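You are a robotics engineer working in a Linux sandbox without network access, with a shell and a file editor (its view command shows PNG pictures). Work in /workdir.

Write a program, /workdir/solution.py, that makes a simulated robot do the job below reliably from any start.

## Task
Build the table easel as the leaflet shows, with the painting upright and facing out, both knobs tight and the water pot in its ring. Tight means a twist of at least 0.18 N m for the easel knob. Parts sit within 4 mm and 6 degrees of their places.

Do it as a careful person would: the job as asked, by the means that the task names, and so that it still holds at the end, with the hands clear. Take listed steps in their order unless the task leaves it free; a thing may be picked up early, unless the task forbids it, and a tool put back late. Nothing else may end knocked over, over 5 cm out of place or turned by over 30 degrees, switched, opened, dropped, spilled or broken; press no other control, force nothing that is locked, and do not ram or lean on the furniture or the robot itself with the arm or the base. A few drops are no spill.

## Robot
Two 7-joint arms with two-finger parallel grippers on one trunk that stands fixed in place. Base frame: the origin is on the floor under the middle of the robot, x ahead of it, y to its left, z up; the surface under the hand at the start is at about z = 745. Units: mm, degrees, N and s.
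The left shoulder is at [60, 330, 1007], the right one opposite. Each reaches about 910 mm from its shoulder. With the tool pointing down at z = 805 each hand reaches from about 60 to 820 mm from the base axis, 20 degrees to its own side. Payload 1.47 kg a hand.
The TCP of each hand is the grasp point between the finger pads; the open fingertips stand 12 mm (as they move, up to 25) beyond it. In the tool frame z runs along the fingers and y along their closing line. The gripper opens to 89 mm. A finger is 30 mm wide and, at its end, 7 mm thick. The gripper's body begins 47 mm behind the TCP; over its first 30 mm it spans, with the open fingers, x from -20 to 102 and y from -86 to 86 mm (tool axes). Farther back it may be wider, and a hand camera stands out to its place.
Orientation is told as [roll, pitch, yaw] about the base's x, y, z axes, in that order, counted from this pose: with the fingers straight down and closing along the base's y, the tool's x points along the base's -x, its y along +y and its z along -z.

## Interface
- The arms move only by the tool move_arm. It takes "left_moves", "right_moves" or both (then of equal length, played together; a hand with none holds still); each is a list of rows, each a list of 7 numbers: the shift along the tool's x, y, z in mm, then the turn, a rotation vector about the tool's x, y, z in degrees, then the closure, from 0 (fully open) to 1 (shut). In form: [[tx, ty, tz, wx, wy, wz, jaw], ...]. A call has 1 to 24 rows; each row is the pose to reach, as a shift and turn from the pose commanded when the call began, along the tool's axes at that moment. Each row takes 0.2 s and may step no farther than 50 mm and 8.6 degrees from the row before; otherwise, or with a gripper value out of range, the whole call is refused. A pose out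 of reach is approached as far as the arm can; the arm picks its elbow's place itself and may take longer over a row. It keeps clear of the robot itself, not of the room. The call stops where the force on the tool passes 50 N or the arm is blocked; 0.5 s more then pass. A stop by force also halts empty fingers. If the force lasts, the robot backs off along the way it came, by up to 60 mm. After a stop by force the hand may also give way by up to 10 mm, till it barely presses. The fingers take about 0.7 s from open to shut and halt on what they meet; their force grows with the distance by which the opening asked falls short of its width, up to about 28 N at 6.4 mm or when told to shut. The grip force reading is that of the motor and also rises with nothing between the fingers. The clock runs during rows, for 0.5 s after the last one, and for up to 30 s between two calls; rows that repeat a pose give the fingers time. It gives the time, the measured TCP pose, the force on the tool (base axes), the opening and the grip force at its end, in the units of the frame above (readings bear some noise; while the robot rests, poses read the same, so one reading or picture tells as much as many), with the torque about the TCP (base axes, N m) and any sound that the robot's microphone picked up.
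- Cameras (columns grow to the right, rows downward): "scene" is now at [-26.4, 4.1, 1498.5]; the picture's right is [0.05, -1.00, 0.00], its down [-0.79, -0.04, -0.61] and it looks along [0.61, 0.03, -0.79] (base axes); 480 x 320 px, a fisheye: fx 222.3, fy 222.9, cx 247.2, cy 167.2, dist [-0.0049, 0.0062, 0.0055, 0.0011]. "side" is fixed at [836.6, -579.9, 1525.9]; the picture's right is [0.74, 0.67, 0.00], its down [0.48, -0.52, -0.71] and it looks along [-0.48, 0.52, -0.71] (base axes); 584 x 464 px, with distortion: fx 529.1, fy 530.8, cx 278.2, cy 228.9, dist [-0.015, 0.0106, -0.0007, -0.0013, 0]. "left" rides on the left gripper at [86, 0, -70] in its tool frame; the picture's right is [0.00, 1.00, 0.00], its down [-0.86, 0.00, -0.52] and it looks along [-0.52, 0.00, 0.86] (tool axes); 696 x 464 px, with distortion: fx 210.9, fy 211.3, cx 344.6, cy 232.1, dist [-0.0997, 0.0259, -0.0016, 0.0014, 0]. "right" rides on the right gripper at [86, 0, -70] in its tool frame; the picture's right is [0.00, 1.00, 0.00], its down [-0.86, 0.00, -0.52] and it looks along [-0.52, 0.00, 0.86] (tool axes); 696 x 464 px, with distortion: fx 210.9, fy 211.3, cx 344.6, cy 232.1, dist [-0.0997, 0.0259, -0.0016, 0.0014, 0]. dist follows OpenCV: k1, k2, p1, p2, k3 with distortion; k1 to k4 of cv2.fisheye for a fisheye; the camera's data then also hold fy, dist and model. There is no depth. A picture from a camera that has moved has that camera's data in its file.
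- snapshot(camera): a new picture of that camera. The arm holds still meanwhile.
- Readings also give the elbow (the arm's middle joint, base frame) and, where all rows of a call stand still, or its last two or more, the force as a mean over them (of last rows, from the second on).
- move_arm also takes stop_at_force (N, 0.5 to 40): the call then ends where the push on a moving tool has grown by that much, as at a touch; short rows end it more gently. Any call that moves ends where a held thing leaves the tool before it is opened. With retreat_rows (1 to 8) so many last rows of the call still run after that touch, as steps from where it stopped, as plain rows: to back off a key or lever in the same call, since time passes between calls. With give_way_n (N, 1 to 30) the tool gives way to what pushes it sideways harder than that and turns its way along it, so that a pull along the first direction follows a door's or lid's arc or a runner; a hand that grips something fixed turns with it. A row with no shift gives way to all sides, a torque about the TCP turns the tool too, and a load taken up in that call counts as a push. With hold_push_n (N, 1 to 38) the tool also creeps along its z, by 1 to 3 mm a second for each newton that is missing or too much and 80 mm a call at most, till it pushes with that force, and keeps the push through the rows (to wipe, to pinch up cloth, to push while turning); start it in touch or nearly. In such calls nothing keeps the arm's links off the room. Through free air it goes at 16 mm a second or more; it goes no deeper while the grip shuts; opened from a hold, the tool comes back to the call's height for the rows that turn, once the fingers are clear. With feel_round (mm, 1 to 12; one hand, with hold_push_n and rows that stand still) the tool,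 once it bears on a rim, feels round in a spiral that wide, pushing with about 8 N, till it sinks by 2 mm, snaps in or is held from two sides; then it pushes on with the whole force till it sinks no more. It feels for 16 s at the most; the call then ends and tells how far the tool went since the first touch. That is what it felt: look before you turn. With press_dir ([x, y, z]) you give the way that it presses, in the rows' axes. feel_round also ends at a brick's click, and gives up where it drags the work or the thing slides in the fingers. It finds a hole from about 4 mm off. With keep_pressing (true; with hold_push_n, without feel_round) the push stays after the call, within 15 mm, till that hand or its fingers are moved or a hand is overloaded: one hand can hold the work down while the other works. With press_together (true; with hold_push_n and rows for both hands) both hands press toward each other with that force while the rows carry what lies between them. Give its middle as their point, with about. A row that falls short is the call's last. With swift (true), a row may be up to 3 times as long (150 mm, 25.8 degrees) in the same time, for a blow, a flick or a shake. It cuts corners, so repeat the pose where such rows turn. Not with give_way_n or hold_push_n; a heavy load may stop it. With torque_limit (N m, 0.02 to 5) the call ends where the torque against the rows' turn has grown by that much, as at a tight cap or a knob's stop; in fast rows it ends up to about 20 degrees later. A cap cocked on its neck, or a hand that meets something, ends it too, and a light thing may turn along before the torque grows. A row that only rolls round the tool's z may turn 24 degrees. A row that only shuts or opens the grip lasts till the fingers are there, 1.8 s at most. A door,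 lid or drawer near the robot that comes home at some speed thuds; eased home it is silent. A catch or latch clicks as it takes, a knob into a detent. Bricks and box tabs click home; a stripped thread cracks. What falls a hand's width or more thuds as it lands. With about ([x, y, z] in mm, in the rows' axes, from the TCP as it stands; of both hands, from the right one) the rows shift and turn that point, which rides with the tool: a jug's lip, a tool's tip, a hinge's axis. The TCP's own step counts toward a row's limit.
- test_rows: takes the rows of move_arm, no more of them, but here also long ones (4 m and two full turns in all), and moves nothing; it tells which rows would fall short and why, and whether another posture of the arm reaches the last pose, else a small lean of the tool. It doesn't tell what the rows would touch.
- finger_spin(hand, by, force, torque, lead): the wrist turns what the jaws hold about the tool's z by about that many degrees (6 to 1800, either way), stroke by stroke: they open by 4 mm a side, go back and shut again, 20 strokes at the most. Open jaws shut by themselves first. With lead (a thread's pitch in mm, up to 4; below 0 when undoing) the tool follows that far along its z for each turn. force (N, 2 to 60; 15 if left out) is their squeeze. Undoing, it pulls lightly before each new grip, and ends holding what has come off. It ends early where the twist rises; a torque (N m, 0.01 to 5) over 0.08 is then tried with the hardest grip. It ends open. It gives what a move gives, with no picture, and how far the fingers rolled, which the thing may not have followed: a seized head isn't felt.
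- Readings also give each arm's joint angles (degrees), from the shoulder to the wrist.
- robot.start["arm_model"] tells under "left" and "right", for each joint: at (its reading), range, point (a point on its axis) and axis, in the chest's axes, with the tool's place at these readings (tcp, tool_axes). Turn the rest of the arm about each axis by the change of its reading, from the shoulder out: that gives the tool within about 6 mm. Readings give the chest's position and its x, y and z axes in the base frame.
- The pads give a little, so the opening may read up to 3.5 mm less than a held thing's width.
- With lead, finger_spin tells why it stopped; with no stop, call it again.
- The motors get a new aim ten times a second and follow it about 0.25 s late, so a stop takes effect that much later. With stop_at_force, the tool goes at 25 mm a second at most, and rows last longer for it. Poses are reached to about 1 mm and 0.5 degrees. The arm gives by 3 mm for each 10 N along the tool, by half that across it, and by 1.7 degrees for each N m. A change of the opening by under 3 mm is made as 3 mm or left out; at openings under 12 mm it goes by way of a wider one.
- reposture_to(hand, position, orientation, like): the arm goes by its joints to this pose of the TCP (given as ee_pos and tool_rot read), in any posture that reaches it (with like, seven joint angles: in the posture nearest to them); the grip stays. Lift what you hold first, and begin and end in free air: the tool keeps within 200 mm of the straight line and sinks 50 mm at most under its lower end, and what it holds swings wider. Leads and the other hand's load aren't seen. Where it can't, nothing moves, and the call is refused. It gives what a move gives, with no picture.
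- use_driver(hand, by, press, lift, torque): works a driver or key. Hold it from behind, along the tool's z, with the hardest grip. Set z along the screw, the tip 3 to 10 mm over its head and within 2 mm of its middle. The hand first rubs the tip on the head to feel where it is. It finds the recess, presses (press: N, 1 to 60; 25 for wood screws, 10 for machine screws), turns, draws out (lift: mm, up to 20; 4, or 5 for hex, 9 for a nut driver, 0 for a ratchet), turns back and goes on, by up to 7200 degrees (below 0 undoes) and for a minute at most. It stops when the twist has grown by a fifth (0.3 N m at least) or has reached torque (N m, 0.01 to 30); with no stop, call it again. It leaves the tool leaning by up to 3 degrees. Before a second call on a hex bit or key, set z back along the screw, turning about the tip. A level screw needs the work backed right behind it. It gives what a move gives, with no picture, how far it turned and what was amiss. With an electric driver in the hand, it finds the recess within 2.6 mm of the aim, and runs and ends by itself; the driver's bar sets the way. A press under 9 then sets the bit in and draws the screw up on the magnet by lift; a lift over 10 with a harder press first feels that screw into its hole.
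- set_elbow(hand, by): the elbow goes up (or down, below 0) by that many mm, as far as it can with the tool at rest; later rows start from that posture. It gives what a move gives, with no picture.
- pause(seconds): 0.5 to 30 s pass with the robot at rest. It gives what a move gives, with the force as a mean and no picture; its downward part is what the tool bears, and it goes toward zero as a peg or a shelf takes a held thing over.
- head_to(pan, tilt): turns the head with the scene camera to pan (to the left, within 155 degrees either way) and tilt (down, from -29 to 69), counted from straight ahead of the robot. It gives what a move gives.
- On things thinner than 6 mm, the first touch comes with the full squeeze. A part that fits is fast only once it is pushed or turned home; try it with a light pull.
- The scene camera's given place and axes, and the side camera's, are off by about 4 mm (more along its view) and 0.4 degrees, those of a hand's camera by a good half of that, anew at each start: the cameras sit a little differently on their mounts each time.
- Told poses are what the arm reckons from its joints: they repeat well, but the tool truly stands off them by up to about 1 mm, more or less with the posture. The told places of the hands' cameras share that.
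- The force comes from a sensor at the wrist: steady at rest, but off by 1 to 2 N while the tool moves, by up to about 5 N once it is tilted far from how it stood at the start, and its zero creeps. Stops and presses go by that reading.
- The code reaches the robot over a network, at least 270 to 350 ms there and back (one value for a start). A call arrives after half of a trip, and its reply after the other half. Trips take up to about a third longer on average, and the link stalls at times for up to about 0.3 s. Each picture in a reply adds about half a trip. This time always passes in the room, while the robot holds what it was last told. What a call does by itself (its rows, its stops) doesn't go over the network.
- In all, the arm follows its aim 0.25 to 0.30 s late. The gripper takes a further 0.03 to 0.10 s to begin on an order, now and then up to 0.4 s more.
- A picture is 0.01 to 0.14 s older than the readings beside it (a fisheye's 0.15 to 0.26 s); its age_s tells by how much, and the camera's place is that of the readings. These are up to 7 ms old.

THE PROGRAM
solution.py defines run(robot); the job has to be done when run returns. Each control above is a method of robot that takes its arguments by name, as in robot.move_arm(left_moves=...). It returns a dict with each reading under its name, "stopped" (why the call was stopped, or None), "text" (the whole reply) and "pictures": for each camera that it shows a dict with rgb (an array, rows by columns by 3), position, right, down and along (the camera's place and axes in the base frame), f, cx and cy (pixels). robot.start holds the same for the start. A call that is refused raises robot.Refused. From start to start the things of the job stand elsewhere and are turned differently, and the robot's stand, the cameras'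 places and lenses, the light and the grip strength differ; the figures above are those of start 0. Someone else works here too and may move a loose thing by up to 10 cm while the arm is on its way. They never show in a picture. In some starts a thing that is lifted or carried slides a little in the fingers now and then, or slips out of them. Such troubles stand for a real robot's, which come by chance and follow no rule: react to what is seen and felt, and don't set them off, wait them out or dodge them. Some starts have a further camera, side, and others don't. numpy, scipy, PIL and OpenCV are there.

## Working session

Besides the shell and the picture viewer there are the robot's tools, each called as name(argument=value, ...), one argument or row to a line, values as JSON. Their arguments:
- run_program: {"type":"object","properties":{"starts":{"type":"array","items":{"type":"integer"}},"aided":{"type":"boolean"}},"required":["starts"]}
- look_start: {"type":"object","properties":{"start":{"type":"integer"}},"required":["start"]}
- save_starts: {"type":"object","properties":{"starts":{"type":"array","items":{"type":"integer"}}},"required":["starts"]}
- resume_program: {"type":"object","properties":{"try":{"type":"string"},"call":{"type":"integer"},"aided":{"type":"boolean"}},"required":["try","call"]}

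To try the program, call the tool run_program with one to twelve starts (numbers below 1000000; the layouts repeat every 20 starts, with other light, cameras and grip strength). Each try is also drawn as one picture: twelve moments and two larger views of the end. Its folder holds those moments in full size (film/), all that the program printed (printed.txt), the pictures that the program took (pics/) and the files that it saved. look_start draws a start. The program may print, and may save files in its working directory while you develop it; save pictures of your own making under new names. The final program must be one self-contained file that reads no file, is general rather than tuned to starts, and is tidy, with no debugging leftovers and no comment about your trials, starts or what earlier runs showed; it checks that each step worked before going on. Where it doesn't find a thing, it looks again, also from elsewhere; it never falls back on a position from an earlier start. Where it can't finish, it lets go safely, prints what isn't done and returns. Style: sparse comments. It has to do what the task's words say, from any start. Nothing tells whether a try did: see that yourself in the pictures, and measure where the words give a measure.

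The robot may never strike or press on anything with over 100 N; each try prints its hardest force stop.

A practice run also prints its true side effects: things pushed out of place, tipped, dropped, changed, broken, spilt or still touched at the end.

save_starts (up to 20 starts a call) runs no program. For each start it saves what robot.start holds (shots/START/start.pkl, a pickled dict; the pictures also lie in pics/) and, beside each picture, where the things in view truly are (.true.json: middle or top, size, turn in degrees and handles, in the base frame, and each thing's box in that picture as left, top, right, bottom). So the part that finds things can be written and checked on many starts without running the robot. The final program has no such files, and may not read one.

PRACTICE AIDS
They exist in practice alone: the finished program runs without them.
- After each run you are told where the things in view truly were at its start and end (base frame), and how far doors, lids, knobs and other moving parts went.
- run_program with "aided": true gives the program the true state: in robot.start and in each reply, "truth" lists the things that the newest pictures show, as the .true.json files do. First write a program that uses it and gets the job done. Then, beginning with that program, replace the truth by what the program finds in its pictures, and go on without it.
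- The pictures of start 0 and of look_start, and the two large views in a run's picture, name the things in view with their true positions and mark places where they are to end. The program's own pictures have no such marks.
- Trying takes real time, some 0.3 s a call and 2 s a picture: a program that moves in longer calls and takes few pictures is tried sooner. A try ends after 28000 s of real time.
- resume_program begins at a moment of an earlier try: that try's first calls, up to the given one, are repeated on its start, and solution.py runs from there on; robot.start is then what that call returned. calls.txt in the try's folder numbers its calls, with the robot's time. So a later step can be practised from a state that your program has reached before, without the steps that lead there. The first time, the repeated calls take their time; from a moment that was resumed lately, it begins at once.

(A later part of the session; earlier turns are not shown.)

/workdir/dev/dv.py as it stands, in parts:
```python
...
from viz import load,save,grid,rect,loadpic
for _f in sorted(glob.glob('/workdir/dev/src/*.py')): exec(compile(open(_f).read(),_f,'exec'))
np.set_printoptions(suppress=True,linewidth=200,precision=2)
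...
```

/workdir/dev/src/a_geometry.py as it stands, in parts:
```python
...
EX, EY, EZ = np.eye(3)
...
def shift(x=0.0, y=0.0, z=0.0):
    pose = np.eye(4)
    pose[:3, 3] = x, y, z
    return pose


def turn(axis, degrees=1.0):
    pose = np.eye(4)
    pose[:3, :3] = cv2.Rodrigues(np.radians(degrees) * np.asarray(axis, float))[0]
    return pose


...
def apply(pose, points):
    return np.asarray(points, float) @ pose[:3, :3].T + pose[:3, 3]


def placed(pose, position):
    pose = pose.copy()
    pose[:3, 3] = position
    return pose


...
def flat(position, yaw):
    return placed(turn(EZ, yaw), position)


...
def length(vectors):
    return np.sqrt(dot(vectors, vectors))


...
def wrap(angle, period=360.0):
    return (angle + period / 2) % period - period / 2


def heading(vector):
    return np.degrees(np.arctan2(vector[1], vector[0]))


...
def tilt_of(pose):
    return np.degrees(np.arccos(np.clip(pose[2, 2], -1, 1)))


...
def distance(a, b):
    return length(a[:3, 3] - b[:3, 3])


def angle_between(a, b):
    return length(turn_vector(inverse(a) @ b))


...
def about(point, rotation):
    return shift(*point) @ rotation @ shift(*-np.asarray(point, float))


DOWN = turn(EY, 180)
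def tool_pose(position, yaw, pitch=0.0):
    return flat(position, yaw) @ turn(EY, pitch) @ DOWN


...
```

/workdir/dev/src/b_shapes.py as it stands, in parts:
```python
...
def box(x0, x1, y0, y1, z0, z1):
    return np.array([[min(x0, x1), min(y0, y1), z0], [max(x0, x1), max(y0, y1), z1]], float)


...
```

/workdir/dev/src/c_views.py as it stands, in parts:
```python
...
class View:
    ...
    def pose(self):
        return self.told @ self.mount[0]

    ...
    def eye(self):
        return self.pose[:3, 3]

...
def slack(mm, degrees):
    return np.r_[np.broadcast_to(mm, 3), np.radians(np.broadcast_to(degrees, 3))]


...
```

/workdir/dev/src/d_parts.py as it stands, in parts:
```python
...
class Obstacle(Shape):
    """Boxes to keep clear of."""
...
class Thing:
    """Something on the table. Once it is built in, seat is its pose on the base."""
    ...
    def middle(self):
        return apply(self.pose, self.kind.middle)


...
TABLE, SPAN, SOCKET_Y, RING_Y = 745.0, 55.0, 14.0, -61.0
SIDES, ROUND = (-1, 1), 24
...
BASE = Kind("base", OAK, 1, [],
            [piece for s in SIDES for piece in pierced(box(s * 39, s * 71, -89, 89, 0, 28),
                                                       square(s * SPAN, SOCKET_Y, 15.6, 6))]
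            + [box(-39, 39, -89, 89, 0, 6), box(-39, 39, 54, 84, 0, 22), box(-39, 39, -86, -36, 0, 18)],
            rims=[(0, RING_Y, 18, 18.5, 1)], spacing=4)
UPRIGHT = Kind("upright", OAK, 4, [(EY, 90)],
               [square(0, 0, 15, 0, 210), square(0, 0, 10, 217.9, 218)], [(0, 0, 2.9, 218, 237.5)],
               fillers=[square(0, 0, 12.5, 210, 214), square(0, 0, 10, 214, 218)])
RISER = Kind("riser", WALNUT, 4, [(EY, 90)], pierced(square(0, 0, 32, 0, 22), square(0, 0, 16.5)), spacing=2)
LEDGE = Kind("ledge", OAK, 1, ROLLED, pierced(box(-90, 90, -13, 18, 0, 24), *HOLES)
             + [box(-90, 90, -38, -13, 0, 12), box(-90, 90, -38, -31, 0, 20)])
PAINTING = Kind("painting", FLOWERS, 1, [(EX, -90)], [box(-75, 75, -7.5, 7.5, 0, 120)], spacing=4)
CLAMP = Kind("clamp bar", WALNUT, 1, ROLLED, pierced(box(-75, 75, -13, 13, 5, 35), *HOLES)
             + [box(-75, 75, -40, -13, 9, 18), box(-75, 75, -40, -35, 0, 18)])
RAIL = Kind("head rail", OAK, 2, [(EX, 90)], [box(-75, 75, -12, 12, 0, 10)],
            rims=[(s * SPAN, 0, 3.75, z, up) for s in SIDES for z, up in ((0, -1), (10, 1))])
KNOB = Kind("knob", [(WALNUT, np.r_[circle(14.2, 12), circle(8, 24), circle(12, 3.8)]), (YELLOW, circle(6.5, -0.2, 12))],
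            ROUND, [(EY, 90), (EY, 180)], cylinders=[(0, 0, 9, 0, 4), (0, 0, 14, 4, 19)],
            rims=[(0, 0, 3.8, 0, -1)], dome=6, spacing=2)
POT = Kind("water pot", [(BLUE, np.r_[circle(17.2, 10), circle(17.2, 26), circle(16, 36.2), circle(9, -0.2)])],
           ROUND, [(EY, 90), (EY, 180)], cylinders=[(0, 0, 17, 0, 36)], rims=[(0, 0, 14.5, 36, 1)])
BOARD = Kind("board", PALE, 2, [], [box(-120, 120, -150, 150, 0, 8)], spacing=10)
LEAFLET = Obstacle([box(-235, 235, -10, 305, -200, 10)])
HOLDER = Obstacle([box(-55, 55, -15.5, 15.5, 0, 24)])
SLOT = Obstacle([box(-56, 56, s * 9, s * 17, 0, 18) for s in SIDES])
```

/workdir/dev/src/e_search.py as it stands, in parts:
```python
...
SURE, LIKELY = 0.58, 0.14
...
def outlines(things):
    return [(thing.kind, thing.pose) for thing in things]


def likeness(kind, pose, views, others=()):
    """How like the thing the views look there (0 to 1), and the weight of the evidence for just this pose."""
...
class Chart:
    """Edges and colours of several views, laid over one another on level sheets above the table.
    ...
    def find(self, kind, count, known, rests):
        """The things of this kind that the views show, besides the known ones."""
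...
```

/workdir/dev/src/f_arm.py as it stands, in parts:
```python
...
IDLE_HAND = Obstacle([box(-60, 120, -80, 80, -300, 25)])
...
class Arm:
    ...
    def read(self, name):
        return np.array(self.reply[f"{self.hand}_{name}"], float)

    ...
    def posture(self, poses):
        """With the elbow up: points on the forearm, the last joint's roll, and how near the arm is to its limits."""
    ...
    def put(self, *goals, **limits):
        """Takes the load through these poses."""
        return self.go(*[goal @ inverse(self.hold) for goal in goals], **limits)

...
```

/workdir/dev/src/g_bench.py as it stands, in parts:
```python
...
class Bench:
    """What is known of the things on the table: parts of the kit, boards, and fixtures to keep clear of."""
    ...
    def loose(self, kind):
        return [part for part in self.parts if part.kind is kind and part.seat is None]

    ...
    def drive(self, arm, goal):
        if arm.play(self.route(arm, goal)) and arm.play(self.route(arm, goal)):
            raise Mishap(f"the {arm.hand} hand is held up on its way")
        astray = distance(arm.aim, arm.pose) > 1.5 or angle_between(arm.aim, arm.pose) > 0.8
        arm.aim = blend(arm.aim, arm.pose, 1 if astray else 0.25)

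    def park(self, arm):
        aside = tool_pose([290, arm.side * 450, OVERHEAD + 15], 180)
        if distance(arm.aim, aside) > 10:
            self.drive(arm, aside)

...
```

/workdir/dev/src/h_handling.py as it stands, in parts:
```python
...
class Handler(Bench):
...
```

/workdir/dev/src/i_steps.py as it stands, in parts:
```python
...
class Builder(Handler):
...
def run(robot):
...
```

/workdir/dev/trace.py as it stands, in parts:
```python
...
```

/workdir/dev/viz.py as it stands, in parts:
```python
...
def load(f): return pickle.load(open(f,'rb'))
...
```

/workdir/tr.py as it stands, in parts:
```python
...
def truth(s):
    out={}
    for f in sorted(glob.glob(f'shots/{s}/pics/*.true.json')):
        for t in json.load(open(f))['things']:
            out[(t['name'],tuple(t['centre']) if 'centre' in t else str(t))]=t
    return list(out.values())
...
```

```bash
    def stand_in_groove(self, arm, home):
        arm.put(raised(home, 22), step=12)
        self.enter(arm, raised(home, 13), 9, 1.5)
        self.press_home(arm, home)

    def set_in_ring(self, arm, home):
        self.enter(arm, raised(home, 14), 7, 1.3)
        self.press_home(arm, home, 3)

    def screw_on(self, arm, home):
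        mouth = self.over_tips(KNOB, home)
        self.enter(arm, mouth, 4.5, 1.2)
        arm.feel(raised(mouth, -9))
        axis = arm.aim
        for _ in range(8):
            arm.load = None
            arm.reply = arm.robot.finger_spin(hand=arm.hand, by=540, lead=1.0, torque=0.25)
            arm.aim, arm.opening = arm.pose, 42
            if arm.reply["stopped"]:
                return
            axis = raised(axis, -1.3)
            arm.go(axis)
        raise Mishap("the knob does not get tight")


def run(robot):
    cv2.setNumThreads(1)
    builder = Builder(robot)
    builder.survey()
    for step in builder.steps():
        builder.do(step)
    for arm in builder.arms:
        builder.park(arm)
E
cat > trace.py <<'E'


# ======== dev harness
import pickle, time, os, traceback, builtins
np.set_printoptions(suppress=True, linewidth=220, precision=1)
_LOG = None; _N = [0, 0.0]
def L(*a):
    global _LOG
    if _LOG is None: _LOG = open(globals().get('LOGFILE', 'log.txt'), 'w')
    builtins.print(f'[{_N[0]} {_N[1]:.0f}s]', *a, file=_LOG, flush=True)
def print(*a):
    L('!!', *a)
def P(T): return '%s y%.1f t%.1f' % (T[:3, 3], yaw_of(T), tilt_of(T))
def D(a, b):
    d = inverse(a) @ b; return '%s%s' % (d[:3, 3], turn_vector(d))
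NAMES = {'base': 'base', 'upright': 'upright', 'riser': 'block', 'ledge': 'ledge', 'painting': 'painting', 'clamp bar': 'bar', 'head rail': 'rail', 'knob': 'knob', 'water pot': 'pot', 'board': 'board'}
_TRUTH = []
def TR(t):
    c = [u for u in _TRUTH if u['name'].endswith(NAMES[t.kind.name])]
    if not c: return ''
    u = min(c, key=lambda u: length(t.middle - u['centre']))
    return 'TRUE d%s y%s t%s' % (t.middle - u['centre'], u['yaw'], u['tilt'])
def TH(t): return '%s %s y%.1f t%.1f m%.2f %s' % (t.kind.name, t.middle, yaw_of(t.pose), tilt_of(t.pose), t.merit, TR(t))
class Spy:
    def __init__(s, robot):
        s.r, s.start, s.Refused = robot, robot.start, robot.Refused
        s.f = open(globals().get('TAPE', 'tape.pkl'), 'wb'); s.keep('start', {}, robot.start)
    def keep(s, name, kw, r):
        q = dict(r); q['pictures'] = {k: {**p, 'rgb': cv2.imencode('.png', p['rgb'])[1]} for k, p in (r.get('pictures') or {}).items() if k in HANDS}
        pickle.dump((name, kw, q), s.f); s.f.flush()
    def __getattr__(s, name):
        def call(**kw):
            _N[0] += 1
            r = getattr(s.r, name)(**kw); _N[1] = r.get('t', _N[1]); s.keep(name, kw, r)
            if r.get('truth') and name == 'snapshot': _TRUTH[:] = r['truth']
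            if name not in ('snapshot', 'test_rows'):
                h = kw.get('hand') or ('left' if 'left_moves' in kw else 'right'); rows = kw.get(h + '_moves', ())
                st = r['stopped'] or ''
                L('  ', h[0], name[:4], len(rows), {k[:6]: v for k, v in kw.items() if 'moves' not in k} or '', np.array(r[h + '_ee_pos']), np.array(r[h + '_tool_rot']), 'F', np.array(r[h + '_wrist_force']), 'Mz', r[h + '_moment'][2], 'w', r[h + '_width'], 'J', np.array(r[h + '_joint angles'][4:]).astype(int), 'TOUCH' if 'as much as was asked' in st else st[:200])
            return r
        return call
def spy(cls, name, before=None, after=None):
    f = getattr(cls, name)
    def g(*a, **k):
        b = before(*a, **k) if before else None
        try: r = f(*a, **k)
        except Mishap:
            if name == 'locate': after(None, b, *a, **k)
            raise
        if after: after(r, b, *a, **k)
        return r
    setattr(cls, name, g)
def _look(v, b, arm):
    if arm.load:
        bl = v.blockers; v.blockers = bl[:1]; m = likeness(arm.load.kind, arm.load.pose, [v]); v.blockers = bl
        L('LOOK held', D(b, arm.hold), 'm%.2f' % m[0], TH(arm.load))
spy(Arm, 'look', lambda arm: arm.hold, _look)
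spy(Bench, 'take_stock', None, lambda r, b, s, *a: [L('STOCK', TH(t)) for t in s.parts + s.boards if t.seat is None])
spy(Bench, 'calibrate', None, lambda r, b, s, arm: L('CALIB', arm.hand, D(np.eye(4), arm.mount[0]), TH(s.base)))
spy(Bench, 'locate', lambda s, arm, t, *a: t.middle, lambda r, b, s, arm, t, *a: L('LOCATE', t.middle - b, TH(t)))
spy(Bench, 'check_base', lambda s, *a: s.base.pose, lambda r, b, s, arm, views: L('BASE', r, D(b, s.base.pose), '%.2f %d' % agreement(BASE, s.base.pose, views, outlines(s.standing(s.base))), TR(s.base)))
spy(Bench, 'check_studs', None, lambda r, b, s, views: L('STUDS', *[apply(u.seat, [0, 0, 237.5])[:2] for u in s.built_in(UPRIGHT)], *['%.2f %d' % agreement(UPRIGHT, u.pose, views, outlines(s.standing(u)), lambda p: p[:, 2] > 195) for u in s.built_in(UPRIGHT)]))
spy(Handler, 'plan', None, lambda r, b, s, t, step: L('PLAN %.1f' % r[0], r[1].hand, 'g%.1f' % r[2].cost, lean_and_yaw(t.pose @ r[3] @ r[2].pose), r[4]))
KINDS = {k: v for k, v in globals().items() if isinstance(v, Kind)}
class _Pk(pickle.Pickler):
    def persistent_id(s, o):
        if isinstance(o, Spy): return 'robot'
        if isinstance(o, Kind): return [k for k, v in KINDS.items() if v is o][0]
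        if isinstance(o, View): return 'none'
        if isinstance(o, type) and o in (Arm, Thing, Obstacle, Step): return o.__name__
_STEP = [0]
def _do(s, step):
    L('=== STEP', _STEP[0], step.kind.name, step.seat[:3, 3], 'cpu %.0f' % time.process_time())
    with open(f'state{_STEP[0]}.pkl', 'wb') as f: _Pk(f).dump((s.__dict__, _N[0]))
    _STEP[0] += 1
    if _STEP[0] > globals().get('STOP', 99): raise KeyboardInterrupt
spy(Builder, 'do', _do, lambda r, b, s, step: L('DONE', *[TH(t) for t in s.built_in(step.kind)]))
def restore(robot, f):
    class U(pickle.Unpickler):
        def persistent_load(s, k): return robot if k == 'robot' else None if k == 'none' else globals()[k]
    b = Builder.__new__(Builder); d, _N[0] = U(open(f, 'rb')).load(); b.__dict__.update(d); return b
_run = run
def run(robot):
    robot = Spy(robot); cv2.setNumThreads(1)
    try:
        if 'RESUME' in globals():
            b = restore(robot, f'/workdir/runs/{RESUME[0]}/state{RESUME[1]}.pkl'); _STEP[0] = RESUME[1]
            for step in b.steps():
                if not any(distance(p.seat, step.seat) < 8 for p in b.built_in(step.kind)): b.do(step)
            for arm in b.arms: b.park(arm)
        else: _run(robot)
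    except KeyboardInterrupt: pass
    except Exception as e:
        L(traceback.format_exc()); builtins.print('EXC', repr(e)[:150])
    L('END cpu %.0f' % time.process_time()); builtins.print('steps', _STEP[0])
E
cat > mk.sh <<'E'
#!/bin/bash
# mk.sh            -> final;   mk.sh 'STOP=3' -> with harness and extra line(s)
cd /workdir/dev; if [ -n "$1" ]; then (cat src/*.py trace.py; echo "$1") > ../solution.py; else cat src/*.py > ../solution.py; fi; python3 -m py_compile ../solution.py
E
sed -i 's/def __init__(self, picture, mount, hand=None):/def __init__(self, picture, mount):/; s/self.hand, self.mount, self.rgb = hand, mount, picture/self.mount, self.rgb = mount, picture/' src/c_views.py
sed -i "s/v=View(p,mount or \[p.get('mount',np.eye(4))\],h); /v=View(p,mount or [p.get('mount',np.eye(4))]); v.hand=h; /" dv.py
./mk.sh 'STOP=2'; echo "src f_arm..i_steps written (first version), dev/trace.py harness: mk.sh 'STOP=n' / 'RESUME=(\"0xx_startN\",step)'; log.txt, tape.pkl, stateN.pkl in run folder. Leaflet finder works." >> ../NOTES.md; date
```

```text
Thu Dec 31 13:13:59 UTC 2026
```

run_program(
  starts=[1],
  aided=true,
)

```text
start 1: the program ran to its end; ended at 271 s after 154 calls; force stops 0; side effects: ea post0 is still touched; picture: runs/014_start1/film.png
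truly, at the start (base frame, mm): easel base middle [447.0, -33.0, 759.0], turned -98.0 degrees; easel upright middle [508.0, 286.0, 872.0], turned -91.0 degrees; riser block middle [493.0, 381.0, 756.0], turned -97.0 degrees; easel upright middle [507.0, 216.0, 872.0], turned -91.0 degrees; riser block middle [319.0, 151.0, 764.0], turned 123.0 degrees; canvas ledge middle [398.0, 332.0, 765.0], turned -82.0 degrees; flower painting middle [492.0, -262.0, 813.0], turned -91.0 degrees; clamp bar middle [402.0, -261.0, 773.0], turned -91.0 degrees; head rail middle [272.0, 220.0, 766.0], turned -91.0 degrees; blue water pot middle [322.0, -217.0, 771.0], turned 143.0 degrees; easel knob middle [272.0, -421.0, 757.0], turned 152.0 degrees; easel knob middle [331.0, -416.0, 757.0], turned -159.0 degrees; easel fittings board middle [382.0, -261.0, 758.0], turned -91.0 degrees; easel parts board middle [392.0, 218.0, 761.0], turned -91.0 degrees; easel leaflet middle [752.0, 45.0, 878.0], turned -94.0 degrees
truly, at the end (base frame, mm): easel base middle [447.0, -33.0, 759.0], turned -98.0 degrees; easel upright middle [469.0, 20.0, 927.0], turned -98.0 degrees; riser block middle [493.0, 381.0, 756.0], turned -97.0 degrees; easel upright middle [453.0, -89.0, 870.0], turned -98.0 degrees; riser block middle [319.0, 151.0, 764.0], turned 123.0 degrees; canvas ledge middle [398.0, 332.0, 765.0], turned -82.0 degrees; flower painting middle [492.0, -262.0, 813.0], turned -91.0 degrees; clamp bar middle [402.0, -261.0, 773.0], turned -91.0 degrees; head rail middle [272.0, 220.0, 766.0], turned -91.0 degrees; blue water pot middle [322.0, -217.0, 771.0], turned 143.0 degrees; easel knob middle [272.0, -421.0, 757.0], turned 152.0 degrees; easel knob middle [331.0, -416.0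, 757.0], turned -159.0 degrees; easel parts board middle [392.0, 218.0, 761.0], turned -91.0 degrees; easel leaflet middle [752.0, 45.0, 878.0], turned -94.0 degrees; easel fittings board middle [382.0, -261.0, 758.0], turned -91.0 degrees; yellow t-shirt middle [555.0, -586.0, 773.0], its own corners (two of the hem, then the upper outer ends) [[492.0, -568.0, 747.0], [521.0, -655.0, 747.0], [551.0, -682.0, 746.0], [511.0, -504.0, 746.0]], the middle of its top edge [655.0, -607.0, 747.0], 20% lying open
EXC Mishap('the upright sticks above its seat')
steps 2
```

```bash
cd /workdir; cut -c1-170 runs/014_start1/log.txt | awk 'NR<=2||NR>10' | head -120
```

```text
[1 6s]    l move 24  [ 297.3  423.1 1060.7] [  0.    0.  166.2] F [ 0.2 -0.2  0.2] Mz 0.0 w 88.8 J [ -3  86 -30] 
[2 7s]    l move 2  [ 289.7  449.1 1059.6] [   0.    -0.1 -179.8] F [-0.2 -0.2  0.3] Mz 0.0 w 88.8 J [ -4  85 -22] 
[16 36s]    r move 10  [ 600.3 -350.4 1045. ] [  0.   -0.2 180. ] F [-0.3  0.1  0.9] Mz 0.0 w 88.8 J [ 4 79 -4] 
[18 39s]    r move 8  [ 539.3 -129.8 1044.9] [  0.1  -0.1 180. ] F [ 0.2 -0.2 -0.1] Mz 0.0 w 88.8 J [ 0 77 22] 
[20 42s]    r move 6  [ 359.3  -70.4 1044.3] [   0.1    0.  -180. ] F [ 0.  -0.5  0. ] Mz 0.0 w 88.8 J [ 0 75 40] 
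[21 42s] STOCK base [445.9 -30.3 756.1] y-98.1 t1.2 m0.59 TRUE d[-1.1  2.7 -2.9] y-98.0 t0
[21 42s] STOCK upright [510.7 220.  875.7] y-0.4 t0.3 m0.63 TRUE d[3.7 4.  3.7] y-91.0 t0
[21 42s] STOCK upright [511.7 290.  865.3] y88.9 t0.3 m0.51 TRUE d[ 3.7  4.  -6.7] y-91.0 t0
[21 42s] STOCK painting [ 490.7 -260.6  812.7] y-91.3 t1.1 m0.35 TRUE d[-1.3  1.4 -0.3] y-91.0 t0
[22 47s]    r move 6  [470.4 -10.7 902.9] [  -0.3  -12.1 -141.8] F [-0.1  0.3  0.5] Mz 0.01 w 88.8 J [ 0 73  0] 
[24 52s]    r move 18  [445.8 -30.6 905.8] [  0.    0.1 -22.2] F [0.3 0.4 0.2] Mz -0.01 w 88.8 J [  -2   54 -118] 
[26 55s]    r move 10  [448.1 -76.8 898.3] [  0.1  18.  -87.4] F [0.3 0.1 0.4] Mz 0.01 w 88.8 J [ 24  43 -82] 
[28 60s]    r move 18  [401.8 -16.5 898.7] [  0.2  18.1 162.9] F [ 0.4 -0.2  0.5] Mz 0.0 w 88.8 J [-24  43  82] 
[30 64s]    r move 10  [445.9 -29.6 905.3] [ 0.   0.  97.5] F [0.  0.4 0.4] Mz 0.0 w 88.8 J [ -3  54 122] 
[31 64s] CALIB right [ 0.5  0.6 -1. ][0.1 0.1 0.1] base [446.  -32.3 758.4] y-98.2 t0.0 m0.59 TRUE d[-1.   0.7 -0.6] y-98.0 t0
[32 64s] CALIB left [-0.  0.  0.][-0. -0. -0.] base [450.4 -49.9 744.5] y-97.9 t0.0 m0.59 TRUE d[  3.4 -16.9 -14.5] y-98.0 t0
[32 64s] STOCK base [450.4 -49.9 744.5] y-97.9 t0.0 m0.59 TRUE d[  3.4 -16.9 -14.5] y-98.0 t0
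[32 64s] STOCK upright [510.7 220.  875.7] y-0.3 t0.3 m0.64 TRUE d[3.7 4.  3.7] y-91.0 t0
[32 64s] STOCK upright [511.7 290.  865.3] y89.0 t0.3 m0.51 TRUE d[ 3.7  4.  -6.7] y-91.0 t0
[32 64s] STOCK painting [ 490.3 -261.9  811.1] y-90.9 t0.3 m0.45 TRUE d[-1.7  0.1 -1.9] y-91.0 t0
[32 64s] STOCK ledge [401.5 337.  767.8] y-81.5 t0.2 m0.79 TRUE d[3.5 5.  2.8] y-82.0 t0
[32 64s] STOCK clamp bar [ 401.  -260.6  772.8] y-90.8 t0.8 m0.56 TRUE d[-1.   0.4 -0.2] y-91.0 t0
[32 64s] STOCK head rail [275.2 223.9 767.4] y88.5 t1.4 m0.70 TRUE d[3.2 3.9 1.4] y-91.0 t0
[32 64s] STOCK water pot [ 321.4 -216.5  773.3] y0.0 t1.7 m0.24 TRUE d[-0.6  0.5  2.3] y143.0 t0
[32 64s] STOCK riser [496.7 385.4 759.3] y-7.1 t0.3 m0.83 TRUE d[3.7 4.4 3.3] y-97.0 t0
[32 64s] STOCK riser [322.5 155.  764.8] y35.3 t0.9 m0.60 TRUE d[3.5 4.  0.8] y123.0 t0
[32 64s] STOCK knob [ 329.2 -414.3  756.8] y-0.0 t0.7 m0.78 TRUE d[-1.8  1.7 -0.2] y-159.0 t0
[32 64s] STOCK knob [ 270.7 -419.2  756.9] y-0.1 t0.2 m0.57 TRUE d[-1.3  1.8 -0.1] y152.0 t0
[32 64s] STOCK board [ 379.6 -259.4  749. ] y89.2 t0.0 m0.00 TRUE d[-2.4  1.6 -9. ] y-91.0 t0
[32 64s] STOCK board [395.3 222.3 749. ] y89.2 t0.0 m0.00 TRUE d[  3.3   4.3 -12. ] y-91.0 t0
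[32 64s] === STEP 0 upright [55. 14.  6.] cpu 9
[32 64s] PLAN 2.4 right g1.0 [ 25.3  -0.2   0.  -90.3] True
[33 76s]    r move 24  [ 421.6  136.6 1030.9] [  -0.1    0.  -103.3] F [0.  0.1 0.2] Mz 0.0 w 88.8 J [-17  82 -14] 
[34 78s]    r move 2  [ 419.9  150.2 1040.5] [ -0.1   0.  -90.2] F [0.2 0.4 0.2] Mz 0.0 w 88.8 J [-19  86 -26] 
[35 78s] LOCATE [ 18.2  74.1 -12. ] upright [528.9 294.1 863.7] y14.4 t0.1 m0.72 TRUE d[20.9  8.1 -8.3] y-91.0 t0
[35 78s] PLAN 7.5 left g1.0 [  -6.1   24.3    0.  -165.6] True
[36 83s]    r move 18  [ 289.  -450.9 1059.3] [   0.     0.1 -179.7] F [-0.1  0.2  0.3] Mz -0.01 w 88.8 J [ -3  85 -24] 
[37 86s]    l move 12  [ 560.3  300.7 1008.7] [   0.1  -24.8 -165.7] F [0.  0.3 0.6] Mz 0.02 w 40.8 J [  8 104  13] 
[39 88s]    l move 1  [559.7 302.  997.6] [   0.   -25.4 -165.2] F [0.1 0.3 0.4] Mz 0.01 w 40.8 J [  8 103  13] 
[40 91s]    l move 11 {'stop_a': 5} [537.3 296.1 948. ] [   0.   -25.4 -165.2] F [0.2 0.  0.3] Mz 0.0 w 40.8 J [ 8 93 12] 
[41 92s]    l move 1  [537.2 296.2 947.8] [   0.   -25.4 -165.2] F [0.2 0.2 0.5] Mz 0.01 w 0.0 J [ 8 93 12] 
[42 94s]    l move 1  [537.2 296.2 947.8] [   0.   -25.4 -165.2] F [0.3 0.4 0.8] Mz 0.02 w 40.8 J [ 8 93 12] 
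[43 96s]    l move 4  [ 564.7  302.9 1006.1] [   0.   -25.6 -165.2] F [ 0.2 -0.1  0.3] Mz -0.01 w 40.4 J [  8 106  13] 
[43 96s] !! Once more, as the fingers missed the upright.
[43 96s] PLAN 0.6 left g0.5 [  0.1 -12.1   0.  178.9] True
[44 98s]    l move 7  [ 510.3  239.3 1029. ] [ -0.1   0.  178.6] F [0.  0.  0.3] Mz 0.0 w 40.4 J [ 0 72 10] 
[46 100s]    l move 4  [ 482.3  340.6 1031.1] [  0.1   0.  179.1] F [-0.1 -0.4  0.6] Mz 0.0 w 40.4 J [-1 72 -1] 
[47 100s] LOCATE [ -0.9 -69.9  10.6] upright [510.7 220.2 875.9] y-0.3 t0.3 m0.69 TRUE d[3.7 4.2 3.9] y-91.0 t0
[47 100s] PLAN 0.0 left g0.0 [ 0.3 -0.1  0.  89.7] True
[48 105s]    l move 15  [ 511.   219.3 1023.2] [ 0.  -0.3 90.1] F [-0.1 -0.1  0.5] Mz 0.01 w 40.4 J [  0  72 -75] 
[50 107s]    l move 1  [ 511.2  219.3 1011.2] [ 0.  -0.2 89.1] F [-0.2  0.   0.3] Mz 0.0 w 40.4 J [  0  70 -76] 
[51 110s]    l move 12 {'stop_a': 5} [511.1 219.5 956.1] [ 0.  -0.2 89.1] F [-0.2 -0.1  0.4] Mz 0.0 w 40.4 J [  0  61 -76] 
[52 111s]    l move 1  [510.6 219.6 956.4] [ 0.2 -0.2 89.1] F [-1.  -0.2  1.2] Mz 0.01 w 14.8 J [  0  61 -76] 
[53 113s]    l move 4  [ 511.3  219.7 1001.5] [ 0.  -0.2 89.1] F [-0.2 -0.4 -0.2] Mz 0.0 w 14.8 J [  0  68 -76] 
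[54 113s] LOOK held [-4.1 -0.5 -0.9][ 0.8 -1.2  0.1] m0.46 upright [513.3 213.5 918.5] y89.2 t1.6 m0.69 TRUE d[ 2.3 -3.5  1.5] y-91.0 t0
[55 117s]    l move 10  [455.7 -97.9 983.7] [-0.8  1.4 82.2] F [ 0.  -0.1  0.2] Mz 0.0 w 14.8 J [ -3  70 -48] 
[56 117s] LOOK held [-0.4 -0.2  0. ][-0.1  0.2  0. ] m0.44 upright [ 457.7 -106.9  901. ] y82.3 t0.4 m0.69 TRUE d[ 1.7 -3.9  1. ] y-98.0 t2
[57 119s]    l move 4  [401.7 -42.7 979.8] [ 0.1  0.  82.1] F [0.  0.3 0.1] Mz 0.0 w 14.8 J [ -1  66 -49] 
[58 119s] LOOK held [-0.4 -0.3 -0. ][ 0.1 -0.1  0. ] m0.50 upright [403.1 -50.2 896.8] y82.2 t1.4 m0.69 TRUE d[ 2.1 -4.2  1.8] y-98.0 t0
[59 121s]    l move 4  [504.6 -27.2 980. ] [-0.2 -0.1 82.1] F [-0.3 -0.2  0. ] Mz 0.0 w 14.8 J [ -2  70 -57] 
[60 121s] LOOK held [-0.3 -0.2 -0.1][-0.2  0.7  0. ] m0.51 upright [506.3 -33.4 896.9] y82.2 t0.6 m0.69 TRUE d[ 2.3 -2.4  1.9] y-98.0 t0
[60 121s] LOCATE [-0.8 14.7 17.4] base [449.6 -35.2 761.9] y-97.8 t0.3 m0.80 TRUE d[ 2.6 -2.2  2.9] y-98.0 t0
[60 121s] BASE False [-14.5  -2.8  17.4][0.3 0.1 0.1] 0.82 225 TRUE d[ 2.6 -2.2  2.9] y-98.0 t0
[60 121s] !! Once more, as the base has moved.
[61 124s]    l move 4  [ 453.5  -84.5 1001.5] [-0.4  0.4 82.1] F [ 0.2 -0.1 -0.3] Mz 0.0 w 14.8 J [ -3  73 -49] 
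[62 124s] LOOK held [ 0.1 -0.3  0.1][ 0.  -0.2  0. ] m0.47 upright [455.7 -91.7 918.6] y82.3 t0.2 m0.69 TRUE d[ 1.7 -3.7  1.6] y-98.0 t1
[62 124s] BASE True [ 0.2  0.3 -0. ][0. 0. 0.] 0.87 245 TRUE d[ 2.9 -2.4  2.9] y-98.0 t0
[63 126s]    l move 3  [436.6 -61.3 978.8] [-7.3  6.9 81.8] F [-0.2 -0.1  0.3] Mz 0.01 w 14.8 J [  0  53 -51] 
[64 128s]    l move 5 {'stop_a': 2} [436.4 -61.9 973.5] [-7.3  6.9 81.8] F [0.1 0.1 0.8] Mz 0.0 w 14.8 J [  0  52 -51] TOUCH
[65 130s]    l move 6  [452.  -82.  975.4] [-0.9  0.7 82.2] F [-0.4 -0.1  0.2] Mz 0.0 w 14.8 J [ -3  68 -49] 
[66 132s]    l move 4 {'stop_a': 3} [453.  -83.6 970.4] [-0.7  0.7 82.1] F [-0.8  0.2  0.2] Mz -0.01 w 14.8 J [ -3  67 -49] 
[67 133s]    l move 3 {'stop_a': 6} [453.3 -84.3 960.6] [-0.7  0.7 82.1] F [-1.2  0.2  0.7] Mz -0.01 w 14.8 J [ -3  66 -49] 
[68 136s]    l move 7 {'stop_a': 4.0} [453.7 -84.5 954.4] [-0.8  0.7 82.2] F [-0.6 -0.2  0.5] Mz -0.01 w 15.2 J [ -3  65 -48] TOUCH
[69 137s]    l move 1  [454.  -84.3 954.3] [-0.8  0.7 82.2] F [-0.2 -0.3  0.4] Mz 0.0 w 27.2 J [ -3  65 -48] 
[70 139s]    l move 4  [ 454.   -84.  1030.3] [-0.8  0.7 82.2] F [ 0.2 -0.4  0.3] Mz 0.0 w 27.2 J [ -3  77 -49] 
[71 139s] DONE upright [455.8 -91.8 872.7] y82.2 t0.3 m0.69 TRUE d[ 2.8 -2.8  2.7] y-98.0 t0
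[71 139s] === STEP 1 upright [-55.  14.   6.] cpu 11
[71 139s] PLAN 0.0 left g0.0 [  -0.     0.6    0.  -165.2] True
[72 144s]    l move 18  [ 544.7  247.3 1028. ] [   0.3    0.1 -165.1] F [ 0.  -0.1  0.3] Mz -0.01 w 27.2 J [ 0 73 24] 
[74 146s]    l move 4  [ 490.6  336.3 1028.1] [   0.3    0.2 -165.3] F [-0.1  0.   0.2] Mz 0.0 w 27.2 J [-2 72 15] 
[75 146s] LOCATE [-21.2 -10.5  -0.2] upright [510.8 285.  862.8] y89.0 t3.7 m0.69 TRUE d[ 2.8  5.  -9.2] y-91.0 t3
[75 146s] PLAN 0.0 left g0.0 [ 3.7  0.   0.  89. ] True
[76 151s]    l move 17  [ 510.7  276.  1007.9] [ 0.1 -3.8 89. ] F [ 0.1 -0.3  0.3] Mz 0.0 w 41.2 J [ -4  70 -80] 
[78 153s]    l move 1  [510.9 277.1 999.3] [ 0.1 -3.8 89.1] F [ 0.  -0.2  0.4] Mz 0.0 w 41.2 J [ -4  68 -80] 
[79 156s]    l move 12 {'stop_a': 5} [511.3 280.4 944.5] [ 0.1 -3.8 89.1] F [0.4 0.1 0.1] Mz 0.0 w 41.2 J [ -4  59 -80] 
[80 158s]    l move 1  [511.  280.2 944.6] [ 0.3 -3.8 89.1] F [-0.5  0.2  0.6] Mz 0.01 w 14.8 J [ -4  60 -80] 
[81 159s]    l move 4  [510.9 280.7 989.7] [ 0.1 -3.8 89.1] F [-0.1 -0.3  0. ] Mz 0.0 w 14.8 J [ -4  67 -80] 
[82 159s] LOOK held [-3.4 -0.6 -0.7][ 0.7 -1.5  0.1] m0.60 upright [512.8 279.2 907.5] y89.2 t5.3 m0.69 TRUE d[ 1.8 -0.8 -9.5] y-91.0 t3
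[83 163s]    l move 9  [468.3  26.2 999.2] [-1.   1.3 82.2] F [-0.1 -0.3  0.1] Mz 0.0 w 14.8 J [  0  67 -61] 
[84 163s] LOOK held [-0.1 -0.3  0. ][-0.1  0.1  0. ] m0.61 upright [470.7  17.1 917.5] y82.3 t0.4 m0.69 TRUE d[ 2.7 -1.9 -9.5] y-98.0 t2
[84 163s] BASE True [-0.4  0.   0. ][-0.   0.  -0.1] 0.89 226 TRUE d[ 3.  -2.   2.9] y-98.0 t0
[85 165s]    l move 3  [451.9  49.6 977.2] [-7.5  7.6 81.6] F [-0.1  0.   0.2] Mz 0.0 w 14.8 J [  4  51 -66] 
[86 166s]    l move 5 {'stop_a': 2} [452.4  49.1 970.3] [-7.5  7.6 81.6] F [ 0.5 -0.1  0.4] Mz -0.01 w 14.8 J [  4  50 -66] 
[87 169s]    l move 6  [467.3  28.4 972.4] [-1.2  1.6 82.1] F [0.  0.2 0. ] Mz 0.0 w 14.8 J [  0  62 -61] 
[88 170s]    l move 3 {'stop_a': 3} [468.4  27.9 969.4] [-1.2  1.6 82.1] F [0.  0.1 0. ] Mz 0.0 w 14.8 J [  0  62 -61] 
[89 172s]    l move 3 {'stop_a': 6} [468.8  27.  964.2] [-1.2  1.6 82.1] F [ 0.1 -0.1  0.3] Mz 0.0 w 14.8 J [  0  61 -61] TOUCH
[90 173s]    l move 10 {'stop_a': 4.0} [469.   26.6 964.2] [-1.   1.1 82.1] F [0.1 0.1 1.1] Mz 0.0 w 14.8 J [  0  62 -61] TOUCH
[91 175s]    l move 3  [468.6  27.5 999.4] [-0.7  1.4 82.2] F [-0.2 -0.3  0.1] Mz 0.01 w 14.8 J [  0  67 -61] 
[91 175s] !! Once more, as the upright sticks above its seat.
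[92 176s]    l move 1  [468.5  26.5 999. ] [-0.7  1.4 82.1] F [-0.1 -0.1 -0.3] Mz 0.0 w 14.8 J [  0  67 -61] 
[93 176s] LOOK held [ 1.1 -0.3  0.3][ 0.  -0.6  0. ] m0.55 upright [470.9  17.2 917.7] y82.2 t0.5 m0.69 TRUE d[ 1.9 -2.8 -9.3] y-98.0 t2
[93 176s] BASE True [0.1 0.1 0. ][-0.   0.   0.1] 0.89 224 TRUE d[ 3.1 -2.1  3. ] y-98.0 t0
[94 178s]    l move 3  [452.   50.6 976.4] [-7.3  8.1 81.6] F [-0.1  0.3  0.3] Mz 0.0 w 14.8 J [  5  51 -67] 
[95 180s]    l move 5 {'stop_a': 2} [451.5  49.9 970. ] [-7.3  8.1 81.6] F [-0.2  0.2  0.4] Mz 0.01 w 14.8 J [  5  50 -67] 
[96 182s]    l move 6  [467.3  29.8 971.5] [-1.1  2.  82.1] F [-0.2  0.1  0.3] Mz 0.0 w 14.8 J [  1  62 -62] 
[97 184s]    l move 3 {'stop_a': 3} [467.6  28.7 969. ] [-1.1  2.  82. ] F [ 0.  -0.5 -0.1] Mz -0.01 w 14.8 J [  0  62 -62] 
[98 186s]    l move 3 {'stop_a': 6} [469.2  27.8 964. ] [-1.1  1.9 82.1] F [-0.2  0.3  0.4] Mz 0.0 w 14.8 J [  0  61 -62] TOUCH
[99 187s]    l move 10 {'stop_a': 4.0} [468.4  28.4 963.9] [-1.1  2.  82.1] F [0.3 0.1 0.8] Mz 0.0 w 14.8 J [  0  61 -62] TOUCH
[100 189s]    l move 3  [468.4  28.3 999.1] [-1.1  2.  82.1] F [ 0.2  0.1 -0.5] Mz 0.0 w 14.8 J [  1  67 -62] 
[100 189s] !! Once more, as the upright sticks above its seat.
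[101 190s]    l move 1  [468.3  28.3 999.7] [-1.1  2.  82.1] F [ 0.1  0.  -0.2] Mz 0.0 w 14.8 J [  1  67 -62] 
[102 190s] LOOK held [-0.1 -0.3  0. ][-0.3  0.2  0. ] m0.64 upright [470.9  18.5 918.5] y82.3 t0.7 m0.69 TRUE d[ 1.9 -2.5 -9.5] y-98.0 t2
[102 190s] BASE True [ 0.  -0.4  0.1][-0.   0.  -0.1] 0.89 222 TRUE d[ 2.7 -2.1  3. ] y-98.0 t0
[103 192s]    l move 3  [452.   49.8 976.1] [-7.   7.9 81.5] F [ 0.2 -0.2  0.1] Mz 0.0 w 14.8 J [  5  51 -67] 
[104 194s]    l move 5 {'stop_a': 2} [452.3  49.6 969.7] [-7.   7.9 81.4] F [-0.1 -0.1  0.2] Mz 0.01 w 14.8 J [  5  50 -67] 
[105 196s]    l move 6  [467.2  28.9 971.9] [-0.6  1.7 82. ] F [ 0.3 -0.1  0.1] Mz 0.0 w 14.8 J [  0  63 -62] 
[106 198s]    l move 3 {'stop_a': 3} [468.5  27.5 969.3] [-0.6  1.7 82. ] F [ 0.   0.1 -0.2] Mz 0.01 w 14.8 J [  0  63 -62] 
[107 199s]    l move 3 {'stop_a': 6} [468.9  27.1 963.9] [-0.6  1.7 82. ] F [0.3 0.  0.6] Mz 0.01 w 14.8 J [  0  62 -62] TOUCH
[108 201s]    l move 10 {'stop_a': 4.0} [468.8  27.2 963.9] [-0.6  1.7 82. ] F [0.  0.  0.4] Mz 0.0 w 14.8 J [  0  62 -62] TOUCH
[109 202s]    l move 3  [467.6  27.4 999.1] [-0.6  1.7 82. ] F [-0.3 -0.1  0. ] Mz 0.01 w 14.8 J [  0  67 -62] 
```

```bash
cd /workdir/dev; cat > ed.py <<'E'
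def ed(f,*pairs):
    f='/workdir/dev/'+(f if '.' in f else __import__('glob').glob(f'/workdir/dev/src/{f}_*.py')[0][13:]); s=open(f).read()
    for a,b in zip(pairs[::2],pairs[1::2]):
        if isinstance(a,tuple):
            i=s.index(a[0]); j=s.index(a[1],i+1) if a[1] else len(s); s=s[:i]+b+s[j:]
        else:
            assert s.count(a)==1,(s.count(a),a); s=s.replace(a,b)
    open(f,'w').write(s)
E
python3 - <<'E'
from ed import ed
ed('f','''        self.load = self.hold = None
''','''        self.aside = tool_pose([290, self.side * 450, TABLE + 315], 180)
        self.load = self.hold = None
''')
ed('g','Thing(IDLE_HAND, other.aim)','Thing(IDLE_HAND, other.aside)',
('        aside = tool_pose','\n    def travel'),'''        if distance(arm.aim, arm.aside) > 10:
            self.drive(arm, arm.aside)
''',
('        pose = fit(kind, thing.pose, views, slack(5, 6), others','        thing.pose, thing.merit ='),'''        best = polish(thing, views, outlines(known))
        if best.merit < min(SURE, 0.9 * thing.merit):
            reach = 120 + np.ptp(apply(best.pose, kind.points)[:, :2], axis=0).max() / 2
            chart = Chart(views, middle[:2] - reach, middle[:2] + reach, TABLE)
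            chart.top[:] = 1
            found = [polish(other, views, outlines(known)) for other in chart.find(kind, 1, known, kind.rests)]
            best = max([best] + found, key=lambda other: other.merit)
''')
ed('e','def grades(','''def best_fit(kind, poses, views, others):
    poses = [fit(kind, pose, views, slack(5, 6), (4, 2.5, 1.5), others) for pose in poses]
    (merit, _), pose = max(((likeness(kind, pose, views, others), pose) for pose in poses), key=lambda rated: rated[0][1])
    return Thing(kind, pose, merit)


def polish(thing, views, others):
    """The best fit that starts from the thing's pose or from a little beside it."""
    kind, nudges = thing.kind, [np.eye(4)]
    for axis, side in itertools.product(np.eye(3), SIDES):
        lever = length(np.cross(kind.points - kind.middle, axis)).max()
        nudges += [shift(*8 * side * axis), about(kind.middle, turn(axis, side * min(400 / lever, 28)))]
    thing = best_fit(kind, [thing.pose, about(thing.middle, turn(EZ, 180)) @ thing.pose], views, others)
    return best_fit(kind, [thing.pose @ nudge for nudge in nudges], views, others)


def grades(''',
('            poses = [fit(kind, pose, views, slack(5, 6), (4, 2.5, 1.5), outlines(solid))','            guesses = [guess'),'            found.append(best_fit(kind, poses, views, outlines(solid)))\n',
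'(merit < SURE or','(found[-1].merit < SURE or')
E
cat > mock.py <<'E'
import glob,sys,pickle,time
sys.path.insert(0,'/workdir'); from tr import truth
for _f in sorted(glob.glob('/workdir/dev/src/*.py')): exec(compile(open(_f).read(),_f,'exec'))
np.set_printoptions(suppress=True,linewidth=200,precision=0)
NM={'base':BASE,'upright':UPRIGHT,'painting':PAINTING,'ledge':LEDGE,'bar':CLAMP,'rail':RAIL,'block':RISER,'pot':POT,'knob':KNOB}
def alltruth(s):
    T=truth(s)
    for f in glob.glob(f'/workdir/runs/01[23]_start{s}/*1.pkl'): T+=pickle.load(open(f,'rb'))['truth']
    return list({(t['name'],*t['centre']):t for t in T}.values())
class Robot:
    Refused=ZeroDivisionError
    def __init__(s,n):
        s.n=n; s.start=pickle.load(open(f'/workdir/shots/{n}/start.pkl','rb')); s.st=dict(s.start); s.t=0; s.warn=[]
    def move_arm(s,**kw):
        h='left' if 'left_moves' in kw else 'right'; arm=s.b.arms[h=='right']; a=arm.pose; roll=arm.roll; prev=np.eye(4)
        for r in kw[h+'_moves']:
            d=placed(turn(r[3:6]),r[:3]); assert distance(d,prev)<=50 and (angle_between(d,prev)<=8.6 or (angle_between(d,prev)<=24 and distance(d,prev)<1e-3)),(distance(d,prev),angle_between(d,prev)); prev=d
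            p=a@d; _,ro,lim=arm.posture(p[None]); old=roll; roll+=wrap(ro[0]-roll)
            if s.t>12 and (abs(roll)>163 or lim[0,:4].max()>=1): s.warn.append((int(roll),int(lim[0].argmax())))
        s.t+=.2*len(kw[h+'_moves'])+.85
        st=s.st=dict(s.st); st[h+'_ee_pos']=p[:3,3]; st[h+'_tool_rot']=Rotation.from_matrix((p@DOWN)[:3,:3]).as_euler('xyz',degrees=True); st[h+'_joint angles']=[0]*6+[roll*arm.sense]
        st[h+'_width']=max(88.8*(1-r[6]),s.w if r[6]>.99 else 0); st['stopped']=None; return st
    def snapshot(s,camera): return s.st
def survey(b):
    for arm in b.arms: b.park(arm)
    b.fixtures=[]
    for t in alltruth(R.n):
        n=t['name'].split()[-1]
        if n in NM:
            k=NM[n]; p=flat(t['centre'],t['yaw'])@turn(EY,round(t['tilt']/90)*90)@shift(*-k.middle); b.parts.append(Thing(k,p,.7))
        if n=='board': b.boards.append(Thing(BOARD,flat([*t['centre'][:2],745],t['yaw'])))
        if n=='leaflet': b.fixtures.append(Thing(LEAFLET,flat(t['centre'],t['yaw'])@shift(0,-96,-133)@turn(EX,62)))
        if n=='t-shirt': b.fixtures.append(Thing(Obstacle([box(-80,80,-90,115,0,75)]),shift(*t['centre'][:2],745)))
    b.fixtures+=[Thing(SLOT,p.pose) for p in b.loose(PAINTING)]
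    a,c=[u.pose[:3,3] for u in b.loose(UPRIGHT)]; b.fixtures.append(Thing(HOLDER,flat([*(a+c)[:2]/2,753],heading(a-c))))
Bench.survey=survey
fit=lambda shape,pose,*a,**k:pose; likeness=lambda *a,**k:(.7,1); agreement=lambda *a,**k:(.8,100); polish=lambda t,*a,**k:t
View=lambda *a:type('V',(),{'blockers':[]})()
exec(open('/workdir/dev/mock2.py').read())
_plan=Handler.plan; _do=Builder.do; _pc=Builder.thread
def plan(s,t,step):
    r=_plan(s,t,step); R.w=r[2].width; R.pl.append('%s%.0f/%d%s'%(r[1].hand[0],r[0],180-tilt_of(t.pose@r[3]@r[2].pose),'' if r[4] else '*')); return r
def do(s,step):
    R.pl=[]; R.warn=[]
    try: _do(s,step)
    finally: out.append(step.kind.name[:2]+':'+','.join(R.pl[1::2] or R.pl[:1])+(str(R.warn[0]) if R.warn else ''))
Handler.plan=plan; Builder.do=do
_init=Bench.__init__
def init(s,r): _init(s,r); r.b=s
Bench.__init__=init
import builtins
def print(*a): out.append('!'+' '.join(map(str,a))[-40:])
for n in map(int,sys.argv[1:] or range(20)):
    R=Robot(n); R.w=0; out=[]; t0=time.time()
    try: run(R)
    except Mishap as e: out.append('FAIL '+str(e))
    builtins.print(n,'%.0fs/%.0f'%(R.t,time.time()-t0),*dict.fromkeys(out) if len(out)>16 else out)
E
cat > mock2.py <<'E'
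def screw_on(s,arm,home): arm.put(home)
Builder.screw_on=screw_on
E
python3 mock.py
```

```text
0 365s/7 up:l0/0 up:l0/0 ri:l4/0 ri:l5/0 le:l3/0 pa:r2/0 cl:r0/0 he:l1/11 kn:r0/0 kn:r2/0 wa:r1/25
1 363s/7 up:l0/0 up:l0/0 ri:l5/0 ri:l4/0 le:l3/0 pa:r2/0 cl:r0/0 he:r1/0 kn:r1/0 kn:r2/0 wa:r1/25
2 419s/7 up:l0/0 up:l0/0 ri:l4/0 ri:l4/0 le:l3/0 pa:r2/0 cl:r0/0 he:l0/0 kn:r0/0 kn:r1/0*,r0/0 wa:r1/25
3 433s/6 up:l0/0 up:l0/0 ri:l4/0 ri:l4/0 le:l3/0 pa:r2/0 cl:r0/0 he:l0/0 kn:r0/0 kn:r0/0*,l1/0 wa:r1/25
4 374s/6 up:l0/0 up:l0/0 ri:l4/0 ri:l4/0 le:l3/0 pa:r2/0 cl:r0/0 he:l0/0 kn:r0/0 kn:r1/0 wa:r1/25
5 372s/7 up:l1/11 up:l0/0 ri:l5/11 ri:l4/0 le:l3/0 pa:r2/0 cl:r0/0 he:l1/11 kn:r1/0 kn:r0/0 wa:r2/25
6 285s/5 up:l0/0 ri:l4/0 le:l3/0 pa:r2/0 cl:r0/0 he:l1/0 ! there is no free way for the left hand. kn:l2/0 FAIL there is no free way for the left hand
7 370s/6 up:l1/11 up:l0/0 ri:l5/11 ri:l4/0 le:l3/0 pa:r2/0 cl:r0/0 he:l0/0 kn:r0/0 kn:r0/0 wa:r2/25
8 373s/7 up:l0/0 up:l0/0 ri:l5/0 ri:l4/0 le:l3/0 pa:r2/0 cl:r0/0 he:l0/0 kn:r3/0 kn:r0/0 wa:r1/25
9 389s/7 up:l0/0 up:l0/0 ri:l4/0 ri:l4/0 le:l3/0 pa:r2/0 cl:r0/0 he:l1/0 kn:r0/0 kn:r1/0 wa:r1/25
10 423s/8 up:l0/0 up:l0/0 ri:l4/0 ri:l4/0 le:l3/0 pa:r2/0 cl:r0/0 he:l2/11 kn:r0/0 kn:l1/0*,l0/0 wa:l2/25
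11 372s/7 up:l0/0 up:l0/0 ri:l4/0 ri:l4/0 le:l3/0 pa:r2/0 cl:r0/0 he:l1/0 kn:r0/0 kn:r0/0 wa:r1/25Traceback (most recent call last):
  File "/workdir/dev/mock.py", line 55, in <module>
    try: run(R)
         ~~~^^^
  File "/workdir/dev/src/i_steps.py", line 161, in run
    builder.survey()
    ~~~~~~~~~~~~~~^^
  File "/workdir/dev/mock.py", line 35, in survey
    a,c=[u.pose[:3,3] for u in b.loose(UPRIGHT)]; b.fixtures.append(Thing(HOLDER,flat([*(a+c)[:2]/2,753],heading(a-c))))
    ^^^
ValueError: not enough values to unpack (expected 2, got 0)
```

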